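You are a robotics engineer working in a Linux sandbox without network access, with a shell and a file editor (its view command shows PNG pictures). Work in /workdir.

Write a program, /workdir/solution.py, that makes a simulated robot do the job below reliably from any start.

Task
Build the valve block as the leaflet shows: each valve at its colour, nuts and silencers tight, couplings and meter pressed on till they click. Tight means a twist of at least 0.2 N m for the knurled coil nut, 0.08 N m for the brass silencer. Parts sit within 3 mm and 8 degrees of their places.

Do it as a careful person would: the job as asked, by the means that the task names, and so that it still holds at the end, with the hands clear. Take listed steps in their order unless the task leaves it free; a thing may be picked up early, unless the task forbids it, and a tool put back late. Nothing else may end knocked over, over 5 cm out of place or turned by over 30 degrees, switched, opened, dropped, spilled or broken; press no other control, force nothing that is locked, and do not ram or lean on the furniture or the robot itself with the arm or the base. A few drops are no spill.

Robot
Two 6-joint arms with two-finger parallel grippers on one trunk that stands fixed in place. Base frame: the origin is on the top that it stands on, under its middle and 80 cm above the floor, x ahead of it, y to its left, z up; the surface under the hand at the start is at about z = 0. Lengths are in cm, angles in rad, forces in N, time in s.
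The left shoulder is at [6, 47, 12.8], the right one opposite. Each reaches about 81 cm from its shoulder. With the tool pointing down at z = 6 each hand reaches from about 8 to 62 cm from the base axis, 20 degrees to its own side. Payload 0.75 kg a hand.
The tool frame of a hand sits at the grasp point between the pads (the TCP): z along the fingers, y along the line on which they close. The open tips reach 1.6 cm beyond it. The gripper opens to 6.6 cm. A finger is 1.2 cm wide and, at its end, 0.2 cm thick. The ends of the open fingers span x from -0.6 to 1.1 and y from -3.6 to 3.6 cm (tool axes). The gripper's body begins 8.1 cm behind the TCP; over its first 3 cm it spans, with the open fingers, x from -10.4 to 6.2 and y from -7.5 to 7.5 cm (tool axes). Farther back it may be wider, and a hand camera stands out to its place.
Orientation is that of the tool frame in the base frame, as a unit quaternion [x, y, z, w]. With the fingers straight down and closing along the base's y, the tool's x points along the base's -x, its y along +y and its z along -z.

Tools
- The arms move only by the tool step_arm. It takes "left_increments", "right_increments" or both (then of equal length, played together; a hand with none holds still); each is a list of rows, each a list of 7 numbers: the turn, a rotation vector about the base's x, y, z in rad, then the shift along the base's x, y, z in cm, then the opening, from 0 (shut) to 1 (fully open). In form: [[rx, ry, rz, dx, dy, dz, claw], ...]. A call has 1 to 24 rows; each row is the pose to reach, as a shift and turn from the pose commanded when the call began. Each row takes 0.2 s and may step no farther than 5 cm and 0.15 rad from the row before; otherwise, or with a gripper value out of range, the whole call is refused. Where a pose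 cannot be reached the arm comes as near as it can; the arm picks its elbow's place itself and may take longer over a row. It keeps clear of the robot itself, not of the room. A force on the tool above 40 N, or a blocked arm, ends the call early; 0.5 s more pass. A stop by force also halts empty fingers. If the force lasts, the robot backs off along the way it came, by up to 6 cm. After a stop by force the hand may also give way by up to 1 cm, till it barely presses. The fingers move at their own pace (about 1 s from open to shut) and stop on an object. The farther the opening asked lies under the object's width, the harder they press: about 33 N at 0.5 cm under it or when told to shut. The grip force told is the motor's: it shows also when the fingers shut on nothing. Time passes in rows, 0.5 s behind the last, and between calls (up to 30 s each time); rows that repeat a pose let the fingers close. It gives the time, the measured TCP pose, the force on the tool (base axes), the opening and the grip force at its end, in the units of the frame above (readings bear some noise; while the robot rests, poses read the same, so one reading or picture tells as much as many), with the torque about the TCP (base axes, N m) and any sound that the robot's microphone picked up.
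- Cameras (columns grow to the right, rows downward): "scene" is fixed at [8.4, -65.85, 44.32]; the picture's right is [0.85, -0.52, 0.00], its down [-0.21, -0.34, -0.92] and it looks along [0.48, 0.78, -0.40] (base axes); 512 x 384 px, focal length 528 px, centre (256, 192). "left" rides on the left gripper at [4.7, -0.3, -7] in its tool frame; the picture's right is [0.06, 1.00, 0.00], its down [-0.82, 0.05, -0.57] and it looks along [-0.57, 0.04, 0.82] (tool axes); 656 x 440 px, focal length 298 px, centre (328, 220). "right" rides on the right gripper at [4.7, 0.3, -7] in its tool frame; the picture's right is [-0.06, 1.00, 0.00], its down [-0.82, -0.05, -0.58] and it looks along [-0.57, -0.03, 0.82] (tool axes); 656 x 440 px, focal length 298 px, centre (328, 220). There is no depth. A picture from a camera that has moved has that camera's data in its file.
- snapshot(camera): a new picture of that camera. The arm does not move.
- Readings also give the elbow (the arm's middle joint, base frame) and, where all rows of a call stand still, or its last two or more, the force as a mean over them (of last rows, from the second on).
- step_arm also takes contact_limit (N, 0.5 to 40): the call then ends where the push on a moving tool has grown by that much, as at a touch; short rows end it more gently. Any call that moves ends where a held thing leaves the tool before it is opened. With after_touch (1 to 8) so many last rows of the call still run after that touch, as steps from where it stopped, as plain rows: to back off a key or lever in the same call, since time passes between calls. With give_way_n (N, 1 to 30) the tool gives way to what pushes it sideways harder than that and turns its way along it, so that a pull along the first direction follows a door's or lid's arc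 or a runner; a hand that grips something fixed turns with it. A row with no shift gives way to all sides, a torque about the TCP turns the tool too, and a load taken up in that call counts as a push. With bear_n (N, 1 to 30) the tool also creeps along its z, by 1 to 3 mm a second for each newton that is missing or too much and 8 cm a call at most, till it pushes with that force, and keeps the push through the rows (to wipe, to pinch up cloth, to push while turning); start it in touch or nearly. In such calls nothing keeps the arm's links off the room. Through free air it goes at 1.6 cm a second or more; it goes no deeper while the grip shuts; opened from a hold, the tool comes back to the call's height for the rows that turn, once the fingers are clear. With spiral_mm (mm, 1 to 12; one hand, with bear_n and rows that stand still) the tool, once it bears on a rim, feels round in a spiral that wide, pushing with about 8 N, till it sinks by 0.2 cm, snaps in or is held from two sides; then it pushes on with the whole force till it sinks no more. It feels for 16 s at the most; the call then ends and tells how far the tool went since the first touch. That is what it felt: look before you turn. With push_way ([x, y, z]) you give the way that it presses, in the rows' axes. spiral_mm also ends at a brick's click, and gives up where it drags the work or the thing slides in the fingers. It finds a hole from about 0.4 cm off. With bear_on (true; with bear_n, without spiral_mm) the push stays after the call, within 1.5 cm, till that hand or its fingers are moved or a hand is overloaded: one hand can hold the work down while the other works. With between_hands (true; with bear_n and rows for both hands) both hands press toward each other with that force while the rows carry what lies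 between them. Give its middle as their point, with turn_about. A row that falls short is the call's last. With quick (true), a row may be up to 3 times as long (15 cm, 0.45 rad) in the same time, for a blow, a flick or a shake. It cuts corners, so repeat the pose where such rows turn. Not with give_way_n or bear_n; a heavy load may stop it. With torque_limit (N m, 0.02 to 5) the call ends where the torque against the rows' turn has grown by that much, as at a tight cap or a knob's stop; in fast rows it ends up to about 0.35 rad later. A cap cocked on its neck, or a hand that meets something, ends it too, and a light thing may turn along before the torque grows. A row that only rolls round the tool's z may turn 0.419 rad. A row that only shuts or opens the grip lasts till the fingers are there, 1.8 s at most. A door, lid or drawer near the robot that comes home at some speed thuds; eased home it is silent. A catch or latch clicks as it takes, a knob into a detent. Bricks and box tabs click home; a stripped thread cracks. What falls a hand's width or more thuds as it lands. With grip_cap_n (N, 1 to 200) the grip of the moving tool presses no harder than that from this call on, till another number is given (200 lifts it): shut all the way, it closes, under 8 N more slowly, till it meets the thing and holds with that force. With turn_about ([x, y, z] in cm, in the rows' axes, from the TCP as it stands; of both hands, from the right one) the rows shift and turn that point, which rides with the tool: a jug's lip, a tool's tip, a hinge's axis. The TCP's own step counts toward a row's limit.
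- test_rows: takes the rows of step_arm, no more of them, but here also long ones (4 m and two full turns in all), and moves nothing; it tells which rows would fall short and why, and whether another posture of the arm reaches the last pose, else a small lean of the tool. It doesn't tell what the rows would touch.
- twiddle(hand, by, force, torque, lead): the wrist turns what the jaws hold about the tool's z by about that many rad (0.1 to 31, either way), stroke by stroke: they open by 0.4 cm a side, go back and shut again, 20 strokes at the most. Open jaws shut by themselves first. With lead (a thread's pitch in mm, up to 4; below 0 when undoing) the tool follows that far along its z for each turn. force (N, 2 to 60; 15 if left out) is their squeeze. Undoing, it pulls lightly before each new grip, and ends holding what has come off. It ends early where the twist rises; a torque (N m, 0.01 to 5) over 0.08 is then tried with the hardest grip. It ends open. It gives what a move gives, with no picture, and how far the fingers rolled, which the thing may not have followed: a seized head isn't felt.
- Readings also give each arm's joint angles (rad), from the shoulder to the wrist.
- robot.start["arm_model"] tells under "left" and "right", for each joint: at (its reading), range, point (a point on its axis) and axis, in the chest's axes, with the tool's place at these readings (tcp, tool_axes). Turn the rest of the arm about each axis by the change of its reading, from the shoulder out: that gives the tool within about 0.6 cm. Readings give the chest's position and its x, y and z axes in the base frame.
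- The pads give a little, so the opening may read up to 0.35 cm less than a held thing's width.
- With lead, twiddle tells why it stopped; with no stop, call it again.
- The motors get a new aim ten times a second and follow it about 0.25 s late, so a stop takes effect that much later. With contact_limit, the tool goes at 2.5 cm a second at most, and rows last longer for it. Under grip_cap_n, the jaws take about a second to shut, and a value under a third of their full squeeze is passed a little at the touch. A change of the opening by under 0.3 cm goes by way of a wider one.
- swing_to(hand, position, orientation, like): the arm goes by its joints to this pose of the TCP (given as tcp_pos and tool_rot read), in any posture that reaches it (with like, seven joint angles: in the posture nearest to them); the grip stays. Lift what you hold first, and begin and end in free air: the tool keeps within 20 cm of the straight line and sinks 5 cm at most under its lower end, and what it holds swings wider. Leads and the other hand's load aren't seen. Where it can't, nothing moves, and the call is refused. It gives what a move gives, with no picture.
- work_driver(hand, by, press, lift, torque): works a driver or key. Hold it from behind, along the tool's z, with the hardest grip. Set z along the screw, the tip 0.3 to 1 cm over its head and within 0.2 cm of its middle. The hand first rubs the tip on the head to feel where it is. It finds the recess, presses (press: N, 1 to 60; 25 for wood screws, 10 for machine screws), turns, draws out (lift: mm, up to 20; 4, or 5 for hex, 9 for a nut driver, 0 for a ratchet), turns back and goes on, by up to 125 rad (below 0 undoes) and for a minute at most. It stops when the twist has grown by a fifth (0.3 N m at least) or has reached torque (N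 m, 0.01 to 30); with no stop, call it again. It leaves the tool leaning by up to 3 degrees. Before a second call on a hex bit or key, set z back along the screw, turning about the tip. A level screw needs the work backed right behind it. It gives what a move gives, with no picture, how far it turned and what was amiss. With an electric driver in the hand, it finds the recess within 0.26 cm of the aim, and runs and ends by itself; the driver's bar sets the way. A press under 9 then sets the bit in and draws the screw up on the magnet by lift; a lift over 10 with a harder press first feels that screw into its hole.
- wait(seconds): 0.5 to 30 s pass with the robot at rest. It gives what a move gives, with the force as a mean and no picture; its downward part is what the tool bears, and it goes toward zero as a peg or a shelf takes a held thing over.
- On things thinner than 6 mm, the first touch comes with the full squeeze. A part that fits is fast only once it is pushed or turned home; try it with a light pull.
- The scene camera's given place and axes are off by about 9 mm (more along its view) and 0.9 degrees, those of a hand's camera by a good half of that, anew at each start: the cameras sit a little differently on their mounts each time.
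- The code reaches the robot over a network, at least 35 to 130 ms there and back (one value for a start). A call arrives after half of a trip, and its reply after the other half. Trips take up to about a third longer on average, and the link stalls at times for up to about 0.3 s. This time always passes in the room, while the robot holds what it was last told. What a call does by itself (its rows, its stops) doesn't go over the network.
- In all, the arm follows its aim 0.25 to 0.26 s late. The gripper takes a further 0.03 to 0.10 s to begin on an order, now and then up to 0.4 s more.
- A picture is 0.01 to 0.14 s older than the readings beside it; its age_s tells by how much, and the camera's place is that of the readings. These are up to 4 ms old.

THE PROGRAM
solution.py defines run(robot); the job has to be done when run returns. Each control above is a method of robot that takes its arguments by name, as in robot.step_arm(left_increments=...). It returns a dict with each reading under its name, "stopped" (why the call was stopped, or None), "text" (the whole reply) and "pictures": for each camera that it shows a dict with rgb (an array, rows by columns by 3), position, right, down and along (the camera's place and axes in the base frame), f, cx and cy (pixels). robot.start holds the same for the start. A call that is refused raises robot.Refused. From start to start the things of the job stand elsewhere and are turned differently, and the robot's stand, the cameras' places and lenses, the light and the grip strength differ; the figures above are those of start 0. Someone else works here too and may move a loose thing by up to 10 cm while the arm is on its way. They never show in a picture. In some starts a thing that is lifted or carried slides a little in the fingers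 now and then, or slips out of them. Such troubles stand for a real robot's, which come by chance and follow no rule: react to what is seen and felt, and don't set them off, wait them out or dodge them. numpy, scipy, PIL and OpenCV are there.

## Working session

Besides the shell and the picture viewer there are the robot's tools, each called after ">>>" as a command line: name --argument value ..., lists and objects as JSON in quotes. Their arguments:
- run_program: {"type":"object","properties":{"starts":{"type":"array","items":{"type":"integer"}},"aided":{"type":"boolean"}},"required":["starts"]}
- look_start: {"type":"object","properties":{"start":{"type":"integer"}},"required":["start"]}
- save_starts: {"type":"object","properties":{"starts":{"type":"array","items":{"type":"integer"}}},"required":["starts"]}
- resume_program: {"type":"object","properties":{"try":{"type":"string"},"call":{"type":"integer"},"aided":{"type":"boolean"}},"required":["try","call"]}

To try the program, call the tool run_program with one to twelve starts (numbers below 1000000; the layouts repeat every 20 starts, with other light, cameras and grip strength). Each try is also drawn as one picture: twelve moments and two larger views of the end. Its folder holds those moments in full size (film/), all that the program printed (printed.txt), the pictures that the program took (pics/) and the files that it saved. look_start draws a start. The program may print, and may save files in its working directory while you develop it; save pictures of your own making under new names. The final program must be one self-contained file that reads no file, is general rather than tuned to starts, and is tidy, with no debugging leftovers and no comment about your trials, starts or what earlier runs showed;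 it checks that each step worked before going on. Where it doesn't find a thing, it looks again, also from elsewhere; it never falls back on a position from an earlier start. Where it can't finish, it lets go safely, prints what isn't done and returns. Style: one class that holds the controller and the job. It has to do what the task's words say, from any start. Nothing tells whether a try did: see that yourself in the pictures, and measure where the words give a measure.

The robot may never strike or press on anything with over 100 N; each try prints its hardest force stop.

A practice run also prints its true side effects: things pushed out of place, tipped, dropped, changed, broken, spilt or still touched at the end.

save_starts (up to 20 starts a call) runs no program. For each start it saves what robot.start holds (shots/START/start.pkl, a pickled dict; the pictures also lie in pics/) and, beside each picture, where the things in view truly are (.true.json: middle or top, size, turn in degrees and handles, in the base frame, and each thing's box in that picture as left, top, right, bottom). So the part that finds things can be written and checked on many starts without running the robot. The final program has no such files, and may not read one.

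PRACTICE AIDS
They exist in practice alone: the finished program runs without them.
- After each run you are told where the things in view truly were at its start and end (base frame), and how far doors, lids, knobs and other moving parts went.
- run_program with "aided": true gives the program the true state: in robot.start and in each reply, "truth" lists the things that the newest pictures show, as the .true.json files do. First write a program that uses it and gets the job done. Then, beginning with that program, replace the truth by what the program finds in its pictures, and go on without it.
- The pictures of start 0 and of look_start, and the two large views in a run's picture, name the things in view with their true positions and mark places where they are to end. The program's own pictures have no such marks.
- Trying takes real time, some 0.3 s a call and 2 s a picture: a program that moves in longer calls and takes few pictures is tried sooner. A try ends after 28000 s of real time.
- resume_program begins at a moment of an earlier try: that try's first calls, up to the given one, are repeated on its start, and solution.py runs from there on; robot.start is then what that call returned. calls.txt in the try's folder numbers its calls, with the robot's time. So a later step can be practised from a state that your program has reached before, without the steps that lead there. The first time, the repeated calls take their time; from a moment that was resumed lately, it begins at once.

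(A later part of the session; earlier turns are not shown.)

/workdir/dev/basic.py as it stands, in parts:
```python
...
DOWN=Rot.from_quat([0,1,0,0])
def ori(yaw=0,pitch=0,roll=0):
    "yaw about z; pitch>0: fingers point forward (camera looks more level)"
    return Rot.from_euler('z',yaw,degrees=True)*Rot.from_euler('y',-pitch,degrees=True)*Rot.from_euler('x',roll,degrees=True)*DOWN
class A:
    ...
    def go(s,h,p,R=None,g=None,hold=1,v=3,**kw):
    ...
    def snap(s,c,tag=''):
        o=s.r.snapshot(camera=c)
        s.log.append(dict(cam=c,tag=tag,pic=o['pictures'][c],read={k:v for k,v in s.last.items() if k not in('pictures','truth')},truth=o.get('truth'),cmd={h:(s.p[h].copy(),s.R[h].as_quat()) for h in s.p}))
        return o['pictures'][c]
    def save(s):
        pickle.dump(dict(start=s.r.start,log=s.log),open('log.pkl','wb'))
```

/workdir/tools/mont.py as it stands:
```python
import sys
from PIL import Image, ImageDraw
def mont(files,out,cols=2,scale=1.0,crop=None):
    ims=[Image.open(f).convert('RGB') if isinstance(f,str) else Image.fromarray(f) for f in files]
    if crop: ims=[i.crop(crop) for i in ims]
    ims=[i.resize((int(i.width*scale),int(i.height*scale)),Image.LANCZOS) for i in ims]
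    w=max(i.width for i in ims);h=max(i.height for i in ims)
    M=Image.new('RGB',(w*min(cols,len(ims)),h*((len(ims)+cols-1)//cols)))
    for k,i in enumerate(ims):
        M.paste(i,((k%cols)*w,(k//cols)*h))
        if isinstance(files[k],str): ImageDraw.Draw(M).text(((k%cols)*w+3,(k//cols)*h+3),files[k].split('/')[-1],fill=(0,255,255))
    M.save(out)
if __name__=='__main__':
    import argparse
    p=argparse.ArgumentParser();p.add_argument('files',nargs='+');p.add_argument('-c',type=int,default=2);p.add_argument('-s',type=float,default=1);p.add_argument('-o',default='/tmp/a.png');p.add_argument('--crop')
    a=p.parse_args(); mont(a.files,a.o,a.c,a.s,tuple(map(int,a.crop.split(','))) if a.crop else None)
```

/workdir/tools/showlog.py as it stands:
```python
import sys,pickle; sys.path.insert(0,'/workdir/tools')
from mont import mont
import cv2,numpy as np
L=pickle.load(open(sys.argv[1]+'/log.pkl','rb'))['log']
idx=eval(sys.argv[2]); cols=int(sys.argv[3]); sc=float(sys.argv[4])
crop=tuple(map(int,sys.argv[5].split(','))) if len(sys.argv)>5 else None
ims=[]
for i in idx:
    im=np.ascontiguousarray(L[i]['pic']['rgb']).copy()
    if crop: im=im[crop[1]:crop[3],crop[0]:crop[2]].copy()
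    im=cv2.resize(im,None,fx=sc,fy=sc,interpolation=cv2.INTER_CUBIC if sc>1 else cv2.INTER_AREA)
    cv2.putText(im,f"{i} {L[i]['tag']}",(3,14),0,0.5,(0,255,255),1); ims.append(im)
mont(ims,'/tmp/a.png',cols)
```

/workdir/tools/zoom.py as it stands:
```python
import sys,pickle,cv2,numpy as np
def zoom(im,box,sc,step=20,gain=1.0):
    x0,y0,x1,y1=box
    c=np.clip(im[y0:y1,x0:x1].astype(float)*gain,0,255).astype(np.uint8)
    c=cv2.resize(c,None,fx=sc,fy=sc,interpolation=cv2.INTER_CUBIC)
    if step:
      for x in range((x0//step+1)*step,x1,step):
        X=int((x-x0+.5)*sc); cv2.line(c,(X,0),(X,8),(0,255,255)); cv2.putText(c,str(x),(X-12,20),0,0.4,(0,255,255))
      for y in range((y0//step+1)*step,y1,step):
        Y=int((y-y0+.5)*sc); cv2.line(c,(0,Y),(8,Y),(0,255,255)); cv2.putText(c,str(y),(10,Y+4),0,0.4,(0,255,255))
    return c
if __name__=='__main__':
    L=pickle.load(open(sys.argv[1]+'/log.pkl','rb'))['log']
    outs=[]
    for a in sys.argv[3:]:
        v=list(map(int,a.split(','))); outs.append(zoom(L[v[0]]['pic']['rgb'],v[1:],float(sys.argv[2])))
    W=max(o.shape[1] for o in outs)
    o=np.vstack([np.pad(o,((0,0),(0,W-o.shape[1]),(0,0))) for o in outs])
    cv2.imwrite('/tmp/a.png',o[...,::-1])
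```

```bash
cd /workdir; cat > dev/vis0.py <<'EOF'
import numpy as np, cv2
from scipy.spatial import ConvexHull
from scipy.spatial.transform import Rotation as Rot
CH=dict(any=(0,0,0),red=(1,-.7,-.3),yellow=(.5,.5,-1),blue=(-1,0,1),green=(-.8,1,-.2),brass=(.7,.3,-1),dark=(-.4,-.4,-.4),light=(.4,.4,.4))
def T_(R=np.eye(3),t=(0,0,0)):
    T=np.eye(4);T[:3,:3]=R;T[:3,3]=t;return T
def ap(T,X): return X@T[:3,:3].T+T[:3,3]
inv=np.linalg.inv
def ring(r,z,x=0,y=0,n=32,ph=0):
    a=ph+np.arange(n)*2*np.pi/n; return np.c_[x+r*np.cos(a),y+r*np.sin(a),np.full(n,float(z))]
def rect(x0,x1,y0,y1,z): return np.array([[x0,y0,z],[x1,y0,z],[x1,y1,z],[x0,y1,z]],float)
def campose(p): return T_(np.array([p['right'],p['down'],p['along']]).T,p['position'])
def ortho(T):
    T=T.copy(); T[:3,:3]=Rot.from_matrix(T[:3,:3]).as_matrix(); return T
F,CX,CY=297.8,327.5,219.5
def proj(c): return c[...,:2]/np.maximum(c[...,2:],.3)*F+[CX,CY]
def planes(V):
    e=ConvexHull(V).equations; return np.unique(np.round(e,5),axis=0)
def hidden(eq,eye,X,m=0.03):
    d=X-eye; a=eq[:,:3]@eye+eq[:,3]+m; b=d@eq[:,:3].T
    with np.errstate(all='ignore'): t=-a/b
    lo=np.where(b<0,t,0).max(1); hi=np.where(b>0,t,1).min(1)
    return (lo<hi)&(lo<.995)
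def samples(model,C,step=3,occ=True):
    """model: list of (kind, verts, chan, weight); C: object->camera. returns index pairs so that dims can be varied"""
    out=[]; eye=inv(C)[:3,3]
    for k,(kind,V,ch,w) in enumerate(model):
        c=ap(C,V)
        if kind=='face':
            n=np.cross(V[1]-V[0],V[2]-V[1]); n/=np.linalg.norm(n); d=eye-V[0]
            if n@d<.15*np.linalg.norm(d): continue
        if c[:,2].min()<1: continue
        u=proj(c); h=cv2.convexHull(u.astype(np.float32),returnPoints=False).ravel()
        a,b=h,np.roll(h,-1); ln=np.linalg.norm(u[b]-u[a],axis=1); cum=np.r_[0,np.cumsum(ln)]
        s=np.arange(step/2,cum[-1],step); i=np.searchsorted(cum,s)-1; f=(s-cum[i])/ln[i]
        t=(u[b]-u[a])[i]/ln[i,None]; nr=np.c_[t[:,1],-t[:,0]]
        f=f*c[a[i],2]/(f*c[a[i],2]+(1-f)*c[b[i],2])
        X=V[a[i]]+f[:,None]*(V[b[i]]-V[a[i]])
        nr*=np.sign(np.sum(nr*(proj(ap(C,X))-u.mean(0)),1))[:,None]
        ok=np.ones(len(X),bool)
        if len(V)==4: ok&=np.minimum(s-cum[i],cum[i+1]-s)>1.2
        out.append(np.c_[np.full(len(X),k),a[i],b[i],f,X,nr,np.tile(CH[ch],(len(X),1)),np.full(len(X),w)][ok])
    S=np.vstack(out); ok=np.ones(len(S),bool)
    for k,(kind,V,ch,w) in enumerate(model):
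        if kind=='body' and occ: ok&=~hidden(planes(V),eye,S[:,4:7],-.02)|(S[:,0]==k)|(k==0)
    u=proj(ap(C,S[:,4:7])); ok&=(u[:,0]>4)&(u[:,0]<651)&(u[:,1]>4)&(u[:,1]<435)&(S[:,12]>0)
    return S[ok]
def measure(img,u,nr,ch,reach):
    s=np.arange(-reach-1,reach+1.01,.5); t=np.c_[-nr[:,1],nr[:,0]]; prof=0
    for k in(-1,0,1):
        p=(u[:,None]+s[None,:,None]*nr[:,None]+k*t[:,None]).astype(np.float32)
        prof=prof+cv2.remap(img,p[...,0],p[...,1],cv2.INTER_LINEAR,borderMode=cv2.BORDER_REPLICATE)/3
    g=(prof[:,2:]-prof[:,:-2]); s=s[1:-1]
    sc=np.where(np.any(ch!=0,1)[:,None],-np.einsum('nsc,nc->ns',g,ch),np.linalg.norm(g,axis=2)*.6)
    pk=(sc[:,1:-1]>=sc[:,2:])&(sc[:,1:-1]>sc[:,:-2])
    v=np.where(pk,sc[:,1:-1]*np.exp(-.5*(s[1:-1]/(reach*.8))**2),-1); i=v.argmax(1)+1; n=np.arange(len(u))
    a,b,c=sc[n,i-1],sc[n,i],sc[n,i+1]
    off=s[i]+.5*np.clip(.5*(a-c)/np.minimum(a-2*b+c,-1e-6),-.5,.5)
    return off,np.where(v.max(1)>0,b,0)
def prep(rgb): return cv2.GaussianBlur(rgb.astype(np.float32),(0,0),.7)
def fit(img,model,C,reaches=(10,6,4,3,2,2),mask=None):
    for r in reaches:
        S=samples(model,C); X=S[:,4:7]; nr=S[:,7:9]; u=proj(ap(C,X))
        off,st=measure(img,u,nr,S[:,9:12],r); w0=S[:,12]*np.clip((st-2)/8,0,1)
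        if mask is not None: w0=w0*~mask[u[:,1].astype(int),u[:,0].astype(int)]
        tgt=np.sum(u*nr,1)+off
        for it in range(5):
            c=ap(C,X); e=tgt-np.sum(proj(c)*nr,1)
            g=np.c_[nr*F/c[:,2:],-F*np.sum(nr*c[:,:2],1)/c[:,2]**2]@C[:3,:3]
            J=np.c_[np.cross(X,g),g]; sg=max(.4,r/(2+it)); w=w0/(1+(e/sg)**2)**2
            d=np.linalg.solve(J.T@(J*w[:,None])+np.diag([300]*3+[1]*3),J.T@(w*e))
            C=C@T_(Rot.from_rotvec(d[:3]).as_matrix(),d[3:])
    return C,dict(S=S,tgt=tgt,w0=w0,e=e,u=u,w=w)
def draw(rgb,C,info,sc=3):
    im=cv2.resize(rgb,None,fx=sc,fy=sc,interpolation=cv2.INTER_CUBIC)
    for u,e,w in zip(proj(ap(C,info['S'][:,4:7])),info['e'],info['w0']):
        cv2.circle(im,(int((u[0]+.5)*sc),int((u[1]+.5)*sc)),1,(0,255,0) if abs(e)<.8 and w>0 else (255,0,255) if w>0 else (0,120,255),-1)
    return im
EOF
cat > tools/ba1.py <<'EOF'
import sys,pickle; sys.path.insert(0,'dev')
from vis0 import *
from scipy.optimize import least_squares
L=pickle.load(open('runs/004_start0/log.pkl','rb'))['log']
P={'x0': -4.97, 'x1': 2.41, 'y0': -11.65, 'y1': 11.63, 'H': 1.75, 'mx': -2.32, 'mw': 0.21, 'ml': 1.27, 'nx': -3.85, 'nh': 1.25, 'gx': -1.27, 'gy': 9.82, 'sy': -9.85, 's1': -3.42, 's2': 0.88, 'sh': 0.76, 'st': 5.84, 'dx': 1.15, 'dh': 1.1, 'lz0': -1.58, 'lz1': -0.29, 'll': 1.75, 'hh': 0.25,'hr':.7,'nr':.3,'sr':.38,'tr':.33,'tr2':.36,'th':5.1,'dr':.17,'mz':0.01,'lx':-5}
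T=5.8; P={k:v*T/5 for k,v in P.items()}; K=list(P)
def model(p):
    g=type('o',(),p); M=[('body',np.r_[rect(g.x0,g.x1,g.y0,g.y1,0),rect(g.x0,g.x1,g.y0,g.y1,-g.H)],'any',.05),('face',rect(g.x0,g.x1,g.y0,g.y1,0),'any',.2)]
    def nip(x,y):
        return [('body',np.r_[ring(g.hr,0,x,y,6),ring(g.hr,g.hh,x,y,6)],'brass',1),('body',np.r_[ring(g.nr,g.hh,x,y),ring(g.nr,g.nh-.2,x,y),ring(g.nr*.6,g.nh,x,y)],'brass',1)]
    for k,c in zip((-1,0,1),('red','yellow','blue')):
        y=k*T
        M+=[('face',rect(g.mx-g.mw,g.mx+g.mw,y-g.ml,y+g.ml,g.mz),c,1),('face',np.array([[g.lx,y-g.ll,g.lz0],[g.lx,y-g.ll,g.lz1],[g.lx,y+g.ll,g.lz1],[g.lx,y+g.ll,g.lz0]]),c,1)]
        M+=nip(g.nx,y)+[('body',np.r_[ring(g.tr,0,0,y),ring(g.tr,g.th,0,y)],'any',.5),('body',np.r_[ring(g.tr2,g.th,0,y),ring(g.tr2,g.st-.1,0,y),ring(g.tr2-.1,g.st,0,y)],'any',.5),('body',np.r_[ring(g.dr,0,g.dx,y),ring(g.dr,g.dh,g.dx,y)],'any',.5)]
    M+=nip(g.gx,g.gy)
    for x in(g.s1,g.s2): M+=[('body',np.r_[ring(g.sr,0,x,g.sy),ring(g.sr,g.sh-.08,x,g.sy),ring(g.sr-.08,g.sh,x,g.sy)],'brass',1)]
    return M
def fmask(cam):
    ims=np.array([l['pic']['rgb'] for l in L if l['cam']==cam]).astype(float).mean(3)
    m=np.percentile(ims,75,axis=0)<75; m[:150]=0
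    return cv2.dilate(m.astype(np.uint8),np.ones((9,9)))>0
masks={c:fmask(c) for c in('left','right')}
if __name__=='__main__':
  W=T_(t=(34.5,4.0,4.3))
  # per view: coarse start from the colour marks' neighbourhood, by random restarts
  Cs=[];rng=np.random.default_rng(0);E={}
  for i,l in enumerate(L):
    img=prep(l['pic']['rgb']); C0=inv(ortho(campose(l['pic'])))@W; best=None
    if l['cam'] in E: base=[E[l['cam']](C0)]
    else: base=[C0]
    for k in range(40):
        C=base[0] if k==0 else (base[0] if k%2 else C0)@T_(Rot.from_rotvec(rng.normal(0,.02,3)).as_matrix(),rng.normal(0,.8,3))
        try: C,inf=fit(img,model(P),C,(20,10,5,3,2),masks[l['cam']])
        except Exception as e: continue
        sg=np.any(inf['S'][:,9:12]!=0,1)&~masks[l['cam']][inf['u'][:,1].astype(int),inf['u'][:,0].astype(int)]
        q=np.sum((inf['w0']*(abs(inf['e'])<1))[sg])/max(sg.sum(),100)
        if best is None or q>best[0]: best=(q,C)
        if q>.7: break
    Cs.append(best[1]); D=inv(C0)@best[1]; E[l['cam']]=lambda C,D=D:C@D
    print(i,k,round(best[0],2),flush=True)
  pickle.dump(Cs,open('/tmp/Cs.pkl','wb'))
EOF
time python3 tools/ba1.py | tr '\n' ';'
```

```text
0 39 0.42;1 39 0.44;2 39 0.63;3 39 0.63;4 39 0.41;5 39 0.69;6 39 0.68;7 39 0.67;8 0 0.71;9 39 0.68;10 39 0.46;11 39 0.47;12 39 0.47;13 39 0.37;14 39 0.35;15 39 0.5;16 39 0.48;17 39 0.41;18 39 0.52;19 39 0.51;20 39 0.49;21 39 0.64;22 39 0.59;23 39 0.62;24 39 0.62;25 39 0.47;26 39 0.62;27 39 0.62;28 39 0.68;29 39 0.53;30 39 0.5;31 39 0.52;32 39 0.59;33 39 0.57;34 39 0.53;35 39 0.58;
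real	4m50.395s
user	4m49.725s
sys	0m1.719s
```

```bash
cd /workdir; python3 - <<'EOF'
import re
s=open('dev/vis0.py').read()
s=s.replace('''def planes(V):
    e=ConvexHull(V).equations; return np.unique(np.round(e,5),axis=0)''','''_pl={}
def planes(V):
    k=V.tobytes()
    if k not in _pl: _pl[k]=np.unique(np.round(ConvexHull(V).equations,5),axis=0)
    return _pl[k]''')
open('dev/vis0.py','w').write(s)
EOF
cat > tools/ba2.py <<'EOF'
import sys; sys.path.insert(0,'tools')
from ba1 import *
from mont import mont
Cs=pickle.load(open('/tmp/Cs.pkl','rb')); imgs=[prep(l['pic']['rgb']) for l in L]
x=np.array(list(P.values()))
for rnd in range(8):
    M=model(dict(zip(K,x))); infs=[]
    dM=[model(dict(zip(K,x+np.eye(len(x))[j]*1e-3))) for j in range(len(x))]
    off=np.cumsum([0]+[len(m[1]) for m in M]); V=np.vstack([m[1] for m in M]); dV=np.stack([(np.vstack([m[1] for m in d])-V)/1e-3 for d in dM],2)
    H=np.eye(len(x))*1.;b=np.zeros(len(x)); es=[]
    for i,l in enumerate(L):
        Cs[i],f=fit(imgs[i],M,Cs[i],(4,3) if rnd<4 else (2.5,2),masks[l['cam']]); infs.append(f); C=Cs[i]; S=f['S']
        X=S[:,4:7];nr=S[:,7:9];c=ap(C,X);e=f['tgt']-np.sum(proj(c)*nr,1); w=f['w0']/(1+(e/(1.5 if rnd<4 else .7))**2)**2
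        g=np.c_[nr*F/c[:,2:],-F*np.sum(nr*c[:,:2],1)/c[:,2]**2]@C[:3,:3]; J=np.c_[np.cross(X,g),g]
        k=S[:,0].astype(int); dX=dV[off[k]+S[:,1].astype(int)]*(1-S[:,3,None,None])+dV[off[k]+S[:,2].astype(int)]*S[:,3,None,None]
        B=np.einsum('ni,nij->nj',g,dX); A=np.linalg.inv(J.T@(J*w[:,None])); JB=J.T@(B*w[:,None])
        H+=B.T@(B*w[:,None])-JB.T@A@JB; b+=B.T@(w*e)-JB.T@A@(J.T@(w*e)); es.append(np.median(abs(e[f['w0']>.5])))
    j=K.index('mz');H[j,j]+=1e7
    x=x+np.linalg.solve(H,b); print(rnd,np.round(np.mean(es),3))
P=dict(zip(K,np.round(x,3).tolist())); print(P); print(np.round(es,2))
pickle.dump((P,Cs),open('/tmp/ba2.pkl','wb'))
mont([draw(L[i]['pic']['rgb'],Cs[i],infs[i],2)[:600] for i in(1,7,13,17,26,32)],'/tmp/a.png',2,.75)
# scale from the read positions
for cam in('left','right'):
    I=[i for i,l in enumerate(L) if l['cam']==cam]
    a=np.array([inv(Cs[i])[:3,3] for i in I]); r=np.array([L[i]['pic']['position'] for i in I])
    a0=a-a.mean(0);r0=r-r.mean(0); print(cam,'scale',np.sum(a0*r0)/np.sum(a0*a0),'origin',r.mean(0)-a.mean(0))
EOF
time python3 tools/ba2.py
```

```text
0 0.542
1 0.378
2 0.277
3 0.257
4 0.247
5 0.249
6 0.246
7 0.244
{'x0': -5.74, 'x1': 2.877, 'y0': -13.487, 'y1': 13.435, 'H': 2.105, 'mx': -2.698, 'mw': 0.236, 'ml': 1.444, 'nx': -4.436, 'nh': 1.385, 'gx': -1.446, 'gy': 11.382, 'sy': -11.425, 's1': -3.944, 's2': 1.073, 'sh': 0.789, 'st': 6.797, 'dx': 1.36, 'dh': 1.107, 'lz0': -1.84, 'lz1': -0.351, 'll': 2.02, 'hh': 0.292, 'hr': 0.659, 'nr': 0.3, 'sr': 0.368, 'tr': 0.367, 'tr2': 0.363, 'th': 5.591, 'dr': 0.227, 'mz': 0.011, 'lx': -5.783}
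[0.2  0.21 0.17 0.19 0.25 0.23 0.27 0.18 0.24 0.22 0.18 0.11 0.33 0.46
 0.38 0.28 0.37 0.29 0.26 0.19 0.18 0.17 0.18 0.21 0.23 0.2  0.26 0.24
 0.24 0.19 0.49 0.3  0.29 0.26 0.18 0.17]
left scale 1.0250613055859013 origin [34.58755008  4.54492508  4.82147588]
right scale 0.9639575555762464 origin [35.28146609  4.57485196  4.06185439]
real	0m17.720s
user	0m28.227s
sys	0m0.543s
```

View /tmp/a.png

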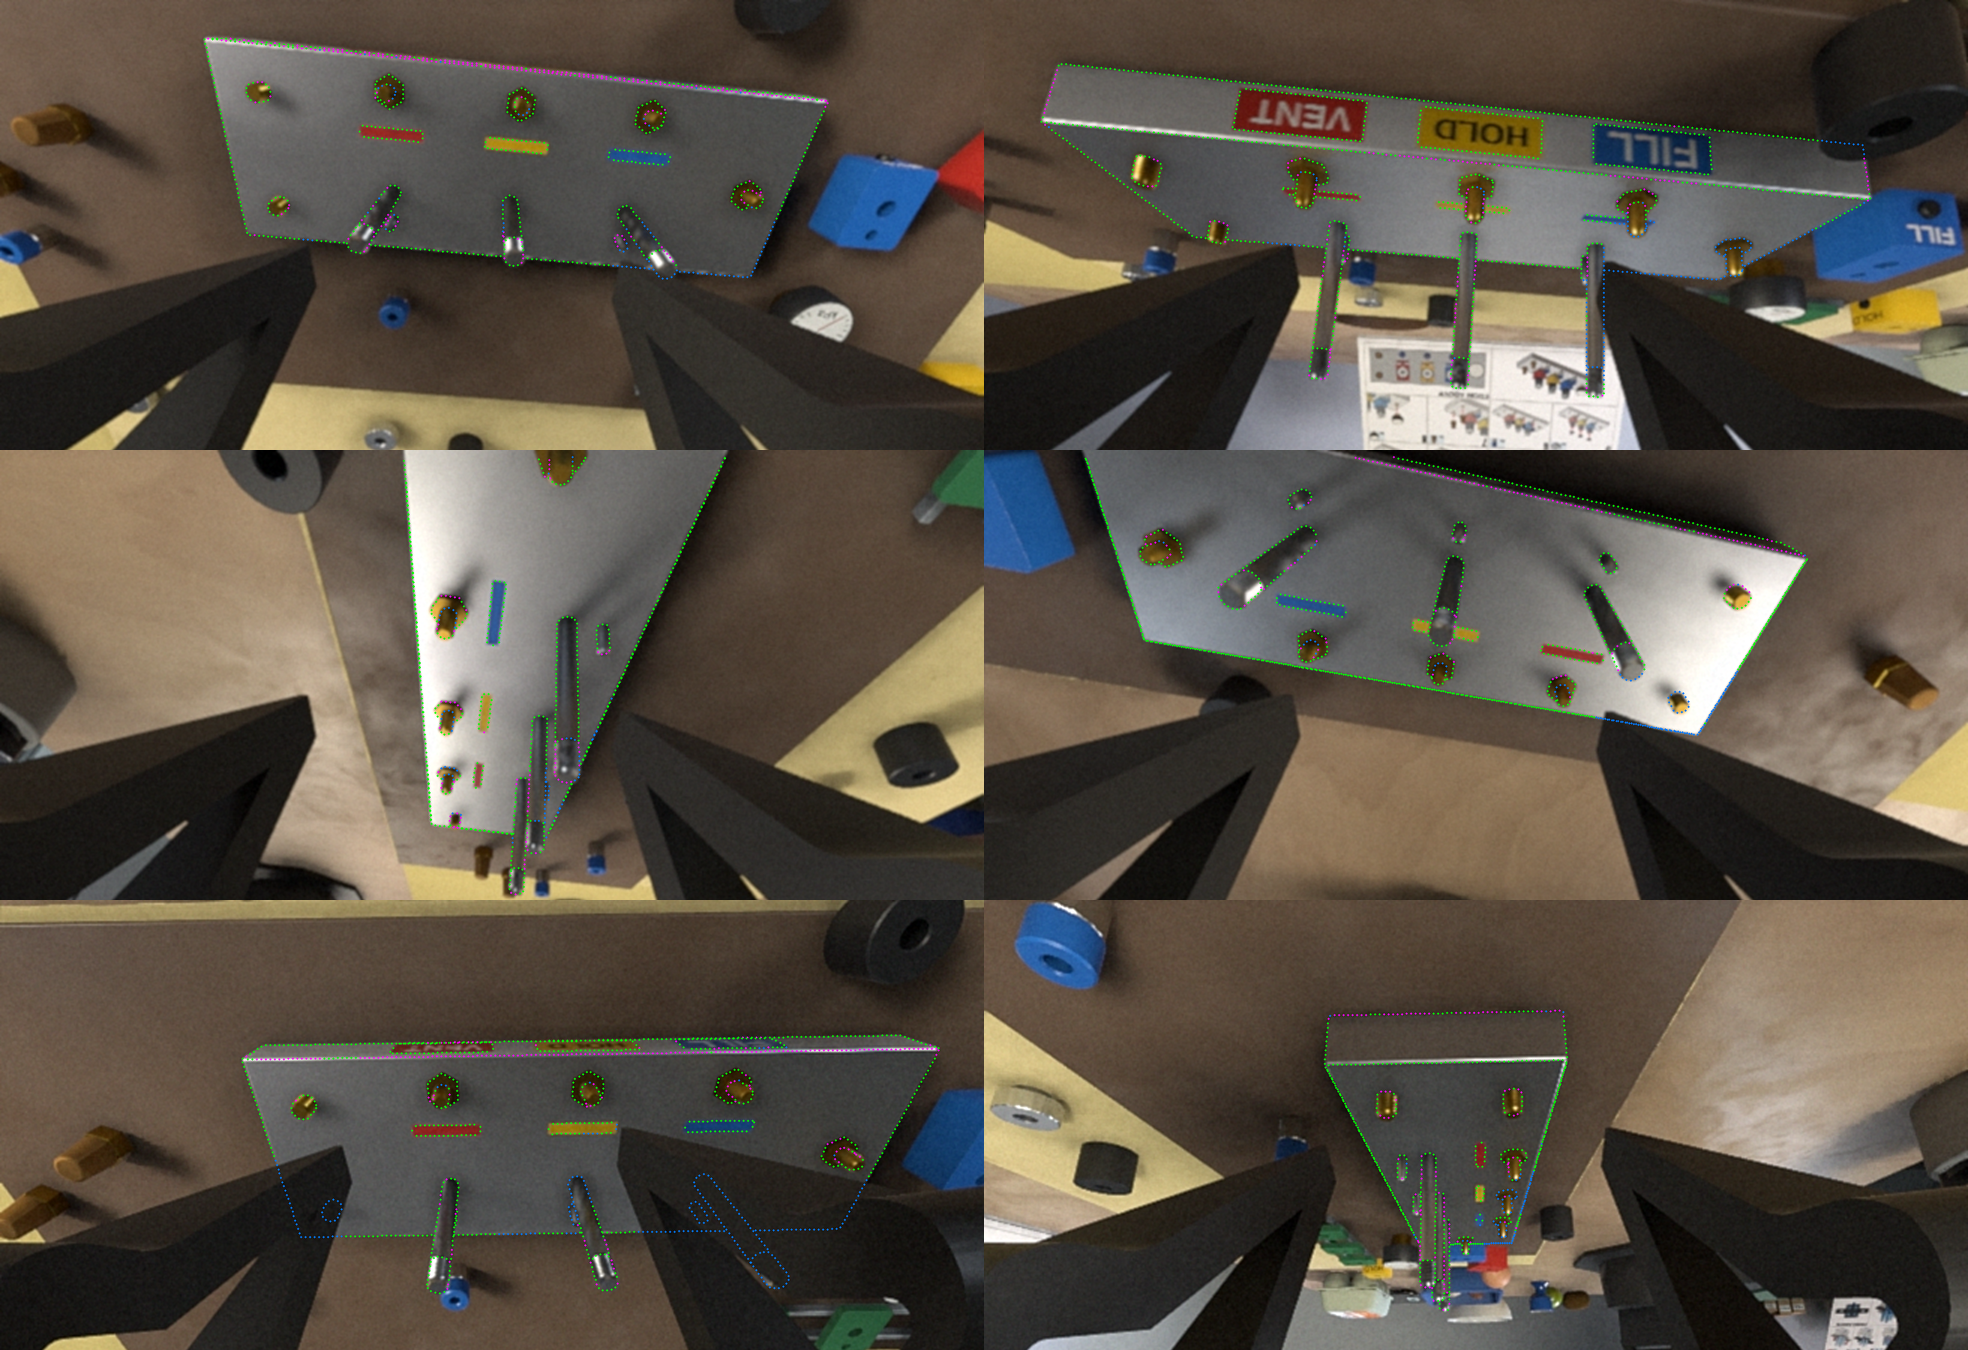

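```bash
cd /workdir; cat > solution.py <<'EOF'
import sys; sys.path.insert(0,'/workdir/dev')
from basic import *
def look(a,h,p,tag,yaw=0,dz=(5,1.5)):
    p=np.array(p,float)
    a.go(h,[p[0],p[1],15],ori(yaw))
    for z in dz:
        a.go(h,p+[0,0,z+1.6],ori(yaw),hold=2); a.snap(h,tag)
    a.go(h,[p[0],p[1],15],ori(yaw))
def run(robot):
    a=A(robot); a.verbose=False
    a.go('right',[30,-30,24],DOWN)
    look(a,'left',[47.1,24.5,3.3],'gasket')
    look(a,'left',[33.6,24,4.5],'blue')
    look(a,'left',[31.2,30.1,4.5],'red',-28)
    look(a,'left',[46.2,37.9,3.6],'yellow',92)
    look(a,'left',[41,19,5.5],'meter')
    look(a,'left',[25.2,15.6,4.5],'coil',dz=(7,2.5))
    look(a,'left',[55.5,23.5,3.5],'coil')
    a.go('left',[30,30,24],DOWN)
    look(a,'right',[52.2,-16.5,2.6],'nut')
    look(a,'right',[43.3,-13.8,4.5],'coupling')
    look(a,'right',[33.5,-17.8,5],'silencer')
    a.go('right',[40,-32,10],DOWN)
    a.go('left',[45,30,20],DOWN)
    for g in (1,.75,.5,.25,0):
        a.go('right',[40,-36,7],DOWN,g,hold=8); a.snap('right','g%.2f'%g)
    a.go('right',[30,-30,24],DOWN,1)
    a.go('left',[55,22,7],DOWN)
    for g in (1,.75,.5,.25,0):
        a.go('left',[55,32,6],DOWN,g,hold=8); a.snap('left','g%.2f'%g)
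    a.go('left',[55,32,20],DOWN)
    # fingers seen by the other hand
    a.go('left',[24,8,22],ori(90),.5)
    a.go('right',[24,-14,20],ori(90,50),1); a.snap('right','fingers'); a.snap('scene')
    a.go('left',[24,8,22],ori(0),.5,hold=3); a.snap('right','fingers side'); a.snap('scene')
    a.go('left',[24,8,22],ori(-90),.5,hold=3); a.snap('right','fingers back'); a.snap('scene')
    a.save()
EOF
```

```text
(no output)
```

>>> run_program --starts '[0]' --aided true

```text
start 0: the program ran to its end; ended at 128 s after 97 calls; force stops 0; side effects: none; picture: runs/005_start0/film.png
truly, at the start (base frame, cm): valve gasket middle [47.1, 31.0, 3.3], turned -90.0 degrees; blue valve middle [33.6, 24.0, 3.6], turned -90.0 degrees; solenoid coil middle [25.2, 15.6, 3.6], turned -3.0 degrees; valve gasket middle [47.1, 24.5, 3.3], turned -90.0 degrees; yellow valve middle [46.2, 37.9, 2.7], turned 2.0 degrees; solenoid coil middle [55.5, 23.5, 2.7], turned 85.0 degrees; valve gasket middle [47.1, 18.0, 3.3], turned -90.0 degrees; red valve middle [31.2, 30.1, 3.6], turned -118.0 degrees; solenoid coil middle [56.4, 3.7, 2.7], turned 174.0 degrees; knurled coil nut middle [55.1, -3.0, 2.1], turned 32.0 degrees; outlet coupling middle [42.3, -1.2, 3.6], turned 26.0 degrees; knurled coil nut middle [52.2, -16.5, 2.1], turned -11.0 degrees; outlet coupling middle [43.3, -13.8, 3.6], turned -4.0 degrees; knurled coil nut middle [52.6, -21.2, 2.1], turned -89.0 degrees; outlet coupling middle [40.0, -22.1, 3.6], turned -90.0 degrees; brass silencer middle [33.5, -17.8, 3.8], turned 98.0 degrees
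truly, at the end (base frame, cm): valve gasket middle [47.1, 31.0, 3.3], turned -90.0 degrees; blue valve middle [33.6, 24.0, 3.6], turned -90.0 degrees; solenoid coil middle [25.2, 15.6, 3.6], turned -3.0 degrees; valve gasket middle [47.1, 24.5, 3.3], turned -90.0 degrees; yellow valve middle [46.2, 37.9, 2.7], turned 2.0 degrees; solenoid coil middle [56.5, 26.5, 2.7], turned 42.0 degrees; valve gasket middle [47.1, 18.0, 3.3], turned -90.0 degrees; red valve middle [31.2, 30.1, 3.6], turned -118.0 degrees; solenoid coil middle [56.4, 3.7, 2.7], turned 174.0 degrees; knurled coil nut middle [55.1, -3.0, 2.1], turned 32.0 degrees; outlet coupling middle [42.3, -1.2, 3.6], turned 26.0 degrees; knurled coil nut middle [52.2, -16.5, 2.1], turned -11.0 degrees; outlet coupling middle [43.3, -13.8, 3.6], turned -4.0 degrees; knurled coil nut middle [52.6, -21.2, 2.1], turned -89.0 degrees; outlet coupling middle [40.0, -22.1, 3.6], turned -90.0 degrees; brass silencer middle [33.5, -17.8, 3.8], turned 98.0 degrees
```

```bash
cd /workdir; cat runs/005_start0/printed.txt; python3 tools/showlog.py runs/005_start0 "[1,3,5,7,9,11,13,14,15,17,18,19]" 4 1.9 200,0,456,300; cp /tmp/a.png /tmp/b.png;  python3 tools/showlog.py runs/005_start0 "[20,22,24,25,27,29,30,32,34]" 3 1
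```

```text
(no output)
```

View /tmp/b.png

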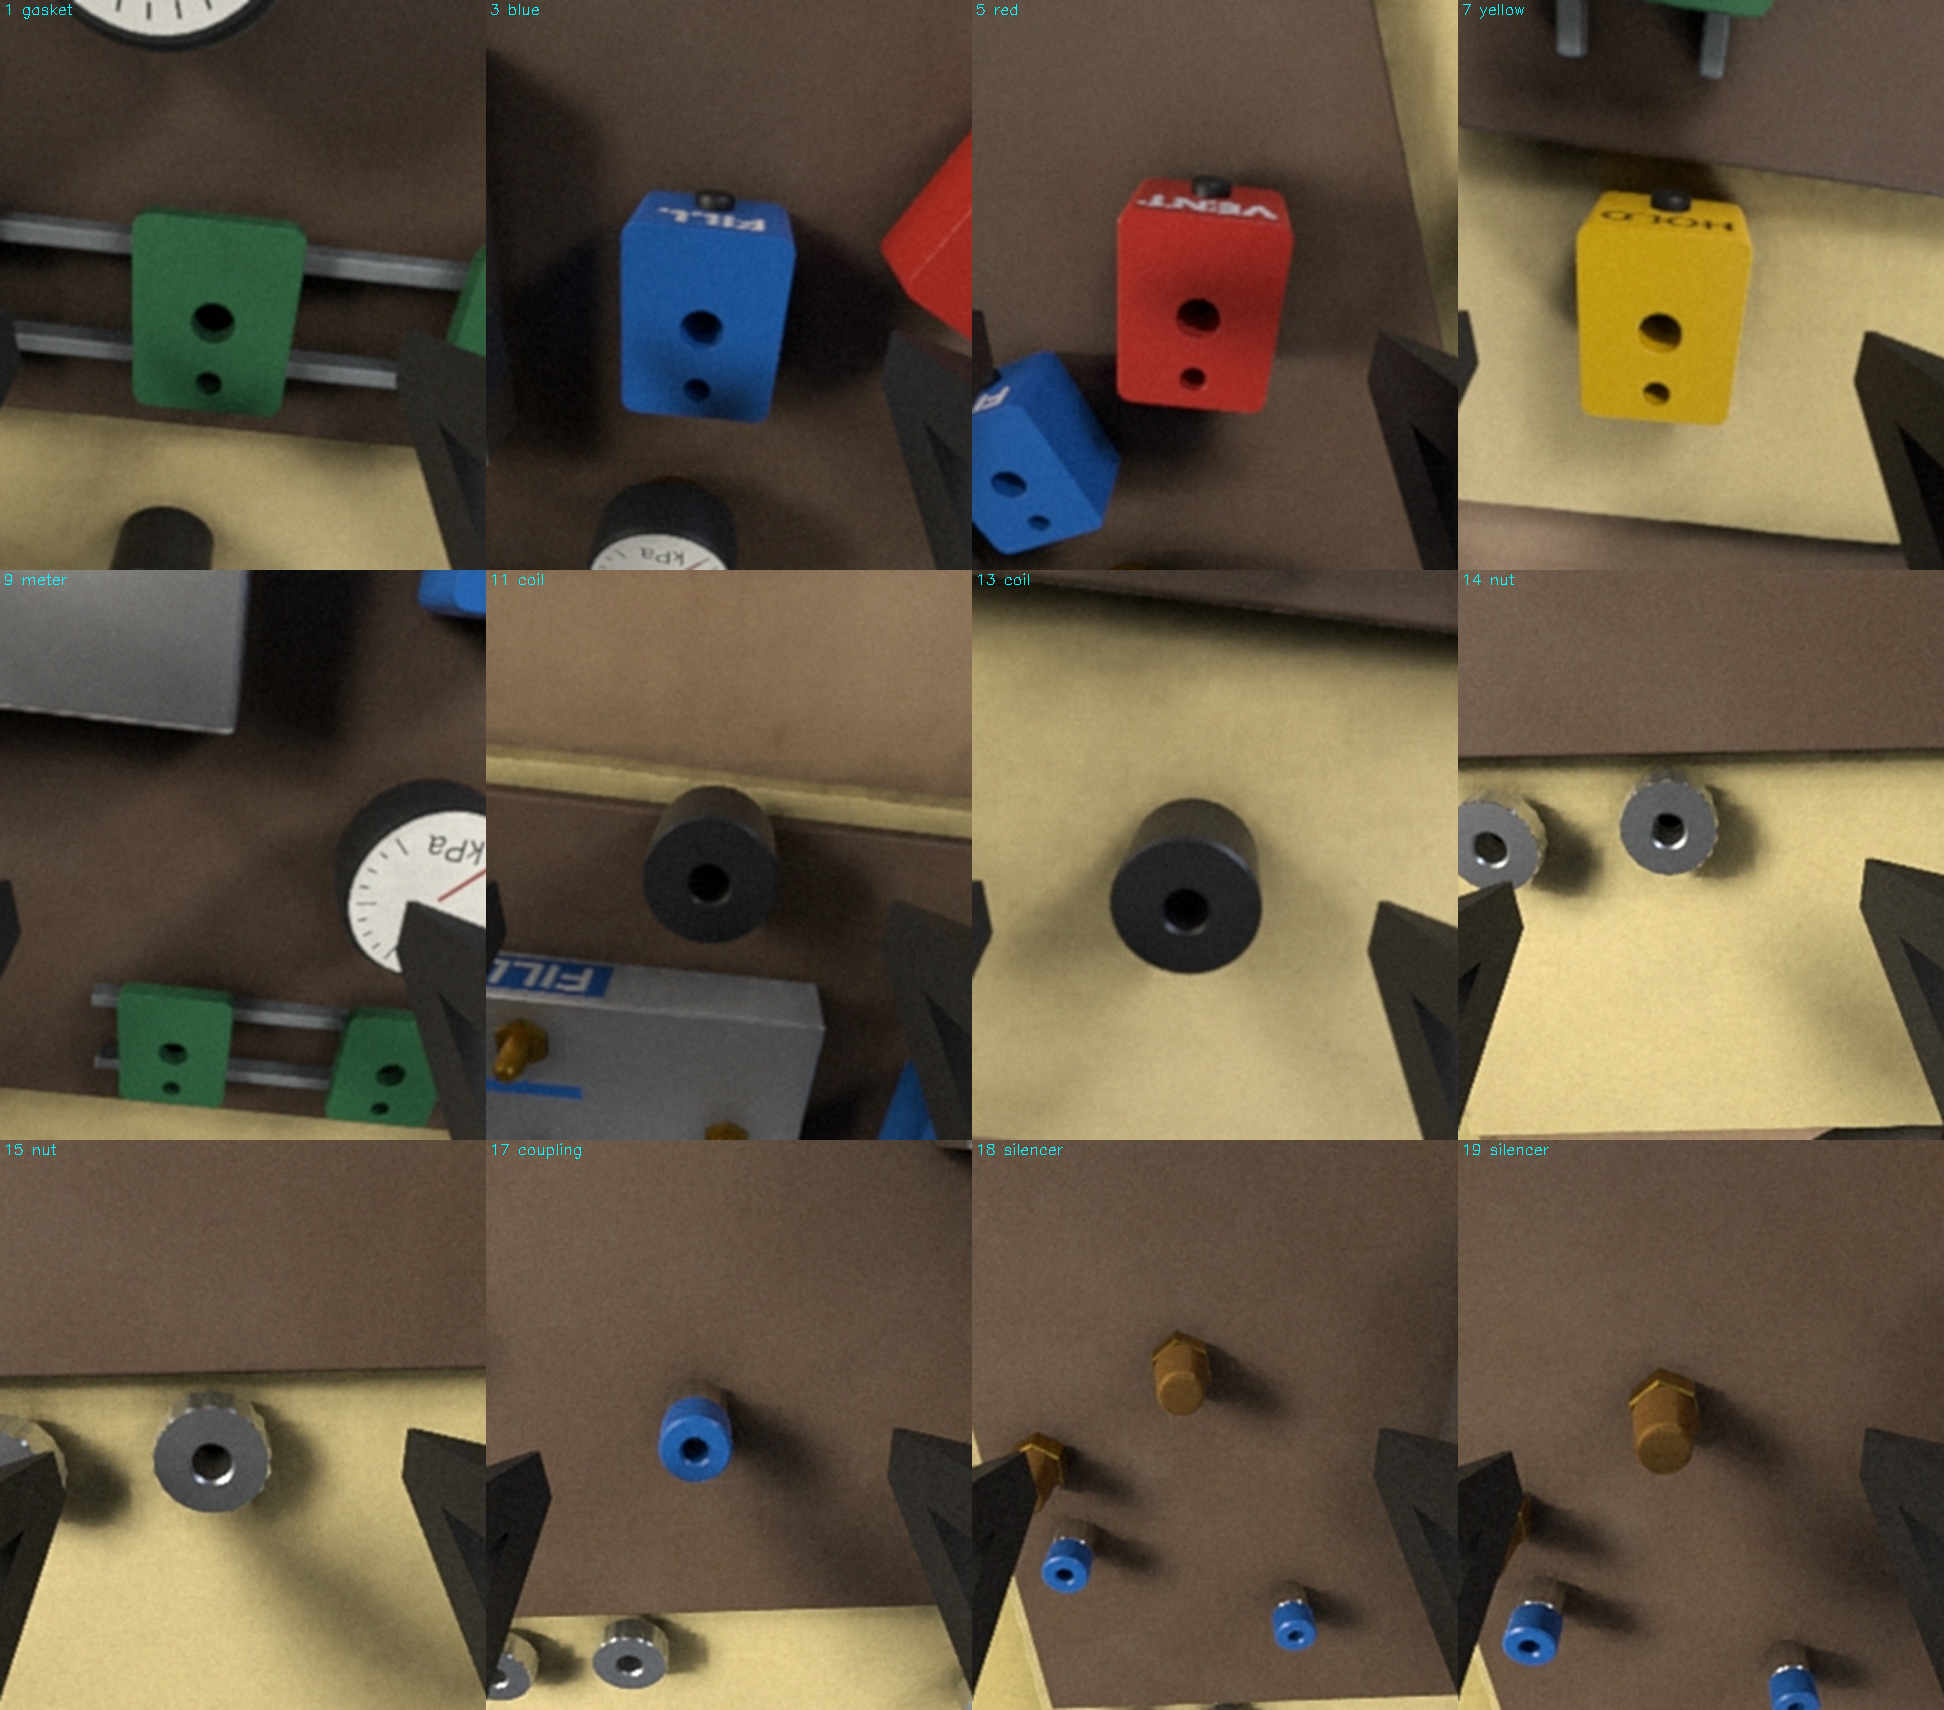

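View /tmp/a.png

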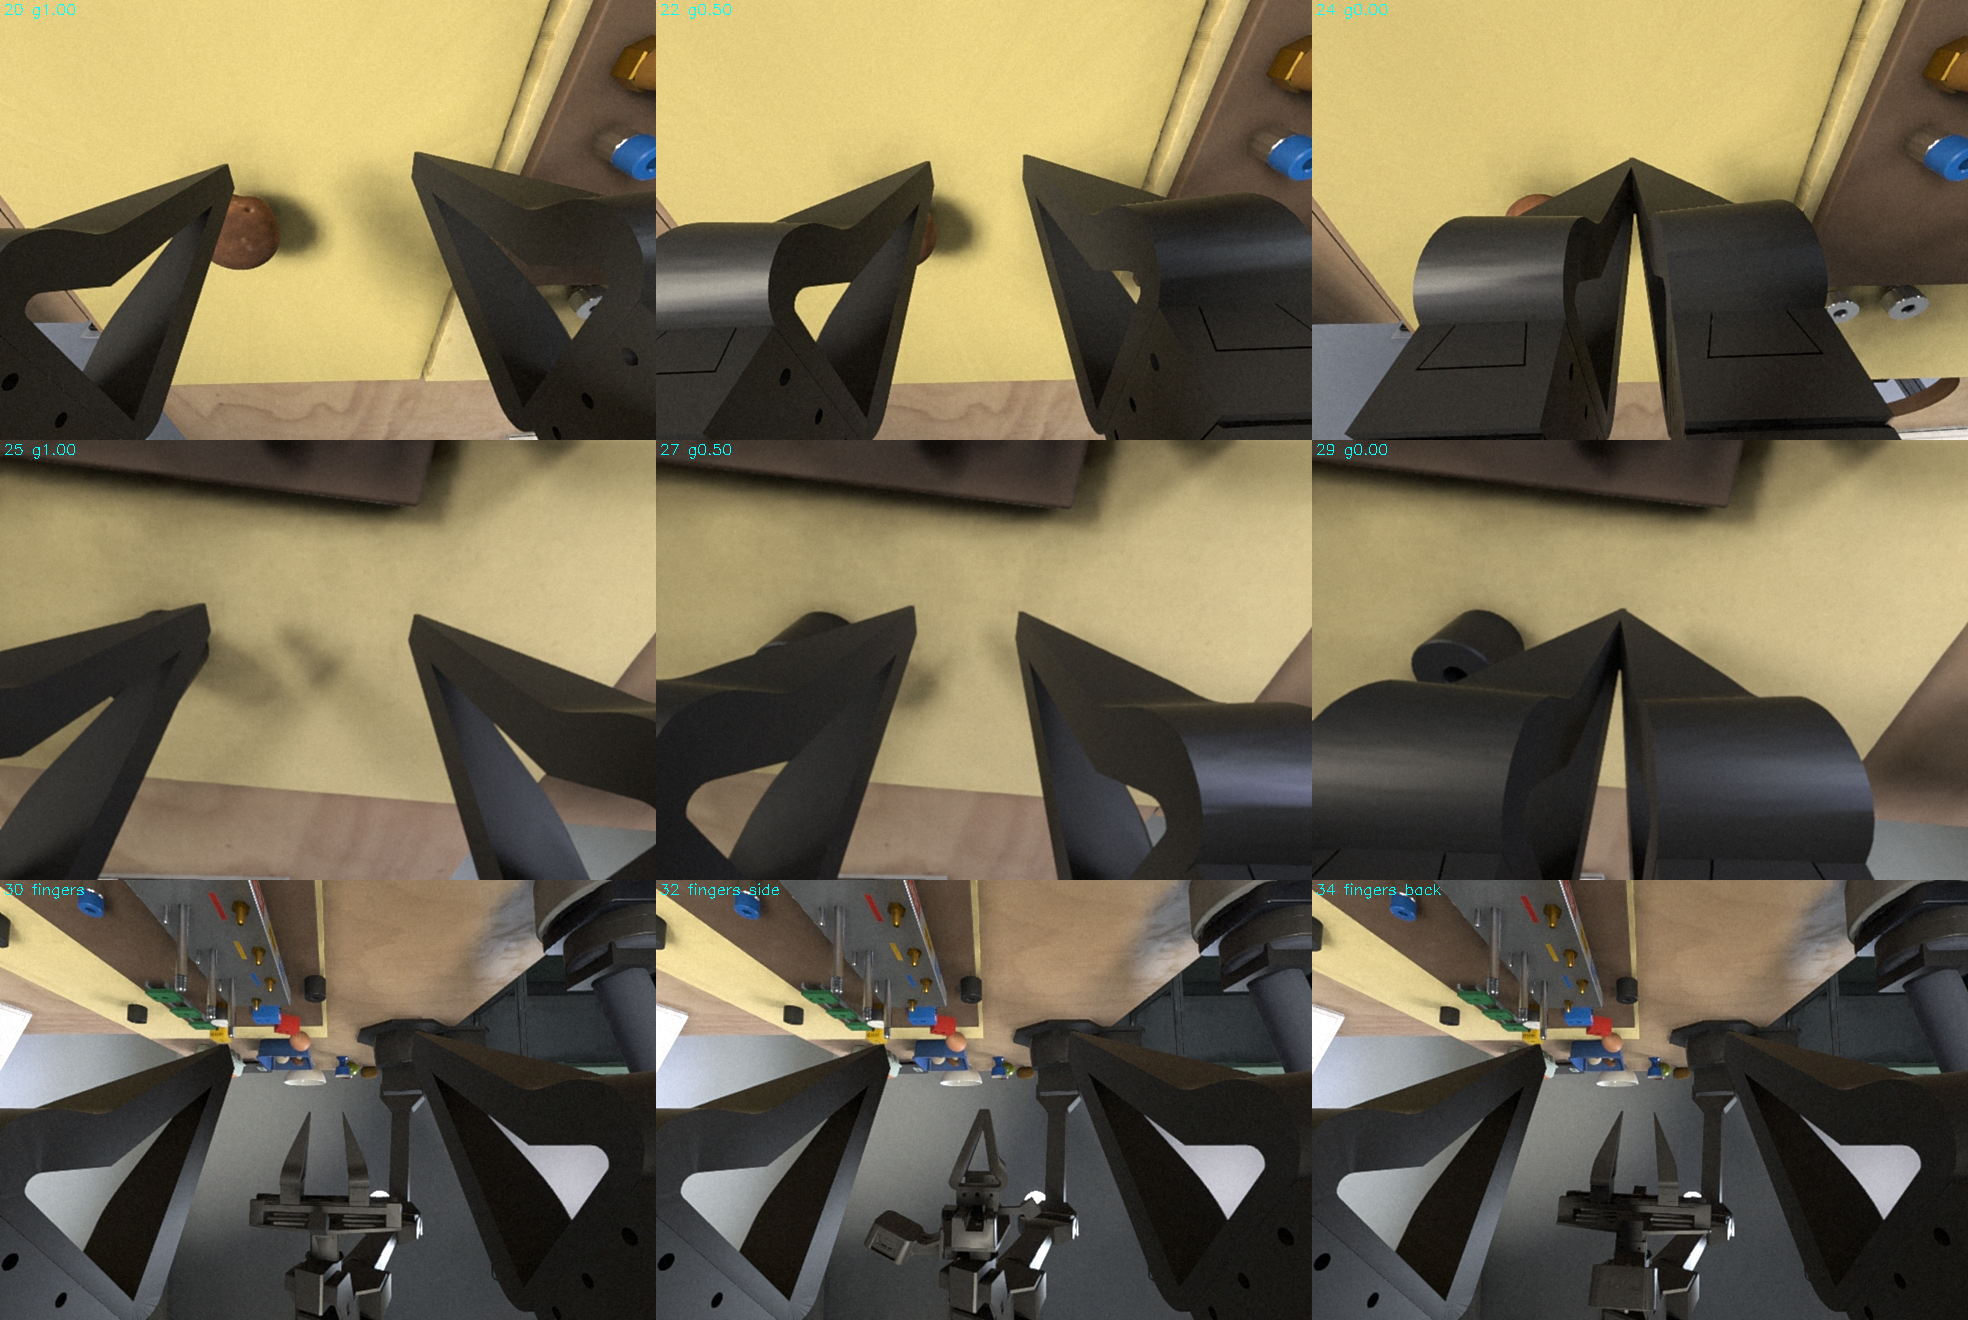

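```bash
cd /workdir; python3 - <<'EOF'
import sys,pickle; sys.path.insert(0,'tools'); sys.path.insert(0,'dev')
from zoom import zoom; from mont import mont
import numpy as np
L=pickle.load(open('runs/005_start0/log.pkl','rb'))['log']
mont([zoom(L[i]['pic']['rgb'],(240,215,410,385),5.5,10,1.6) for i in (30,32)]+[zoom(L[i]['pic']['rgb'],b,5.5,10,1.6) for i,b in ((22,(240,130,410,300)),(24,(240,130,410,300)))],'/tmp/a.png',2)
for i in range(20,36): print(i,L[i]['tag'],L[i]['read']['left_grip_width'],L[i]['read']['right_grip_width'],L[i]['read']['left_tcp_pos'],L[i]['pic']['position'])
EOF
```

```text
20 g1.00 6.59 6.59 [44.74, 30.18, 20.1] [ 35.15 -35.59  14.59]
21 g0.75 6.59 4.99 [44.76, 30.17, 20.11] [ 35.14 -35.6   14.58]
22 g0.50 6.59 3.3 [44.77, 30.17, 20.12] [ 35.16 -35.65  14.56]
23 g0.25 6.59 1.6 [44.78, 30.15, 20.14] [ 35.15 -35.65  14.56]
24 g0.00 6.59 0.0 [44.79, 30.15, 20.14] [ 35.15 -35.65  14.57]
25 g1.00 6.59 6.59 [54.54, 32.22, 4.7] [49.98 31.89 11.82]
26 g0.75 4.99 6.59 [54.46, 32.24, 4.71] [49.91 31.92 11.82]
27 g0.50 3.3 6.59 [54.39, 32.22, 4.81] [49.87 31.95 11.95]
28 g0.25 1.7 6.59 [54.41, 32.21, 4.89] [49.86 31.91 12.  ]
29 g0.00 0.0 6.59 [54.45, 32.19, 4.95] [49.87 31.92 12.08]
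30 fingers 3.3 6.59 [23.82, 7.99, 22.03] [ 23.71 -22.41  21.38]
31  3.3 6.59 [23.82, 7.99, 22.03] [  8.4  -65.85  44.32]
32 fingers side 3.3 6.59 [23.9, 7.89, 21.67] [ 23.68 -22.43  21.31]
33  3.3 6.59 [23.9, 7.89, 21.67] [  8.4  -65.85  44.32]
34 fingers back 3.3 6.59 [23.94, 8.08, 21.73] [ 23.66 -22.44  21.26]
35  3.3 6.59 [23.94, 8.08, 21.73] [  8.4  -65.85  44.32]
```

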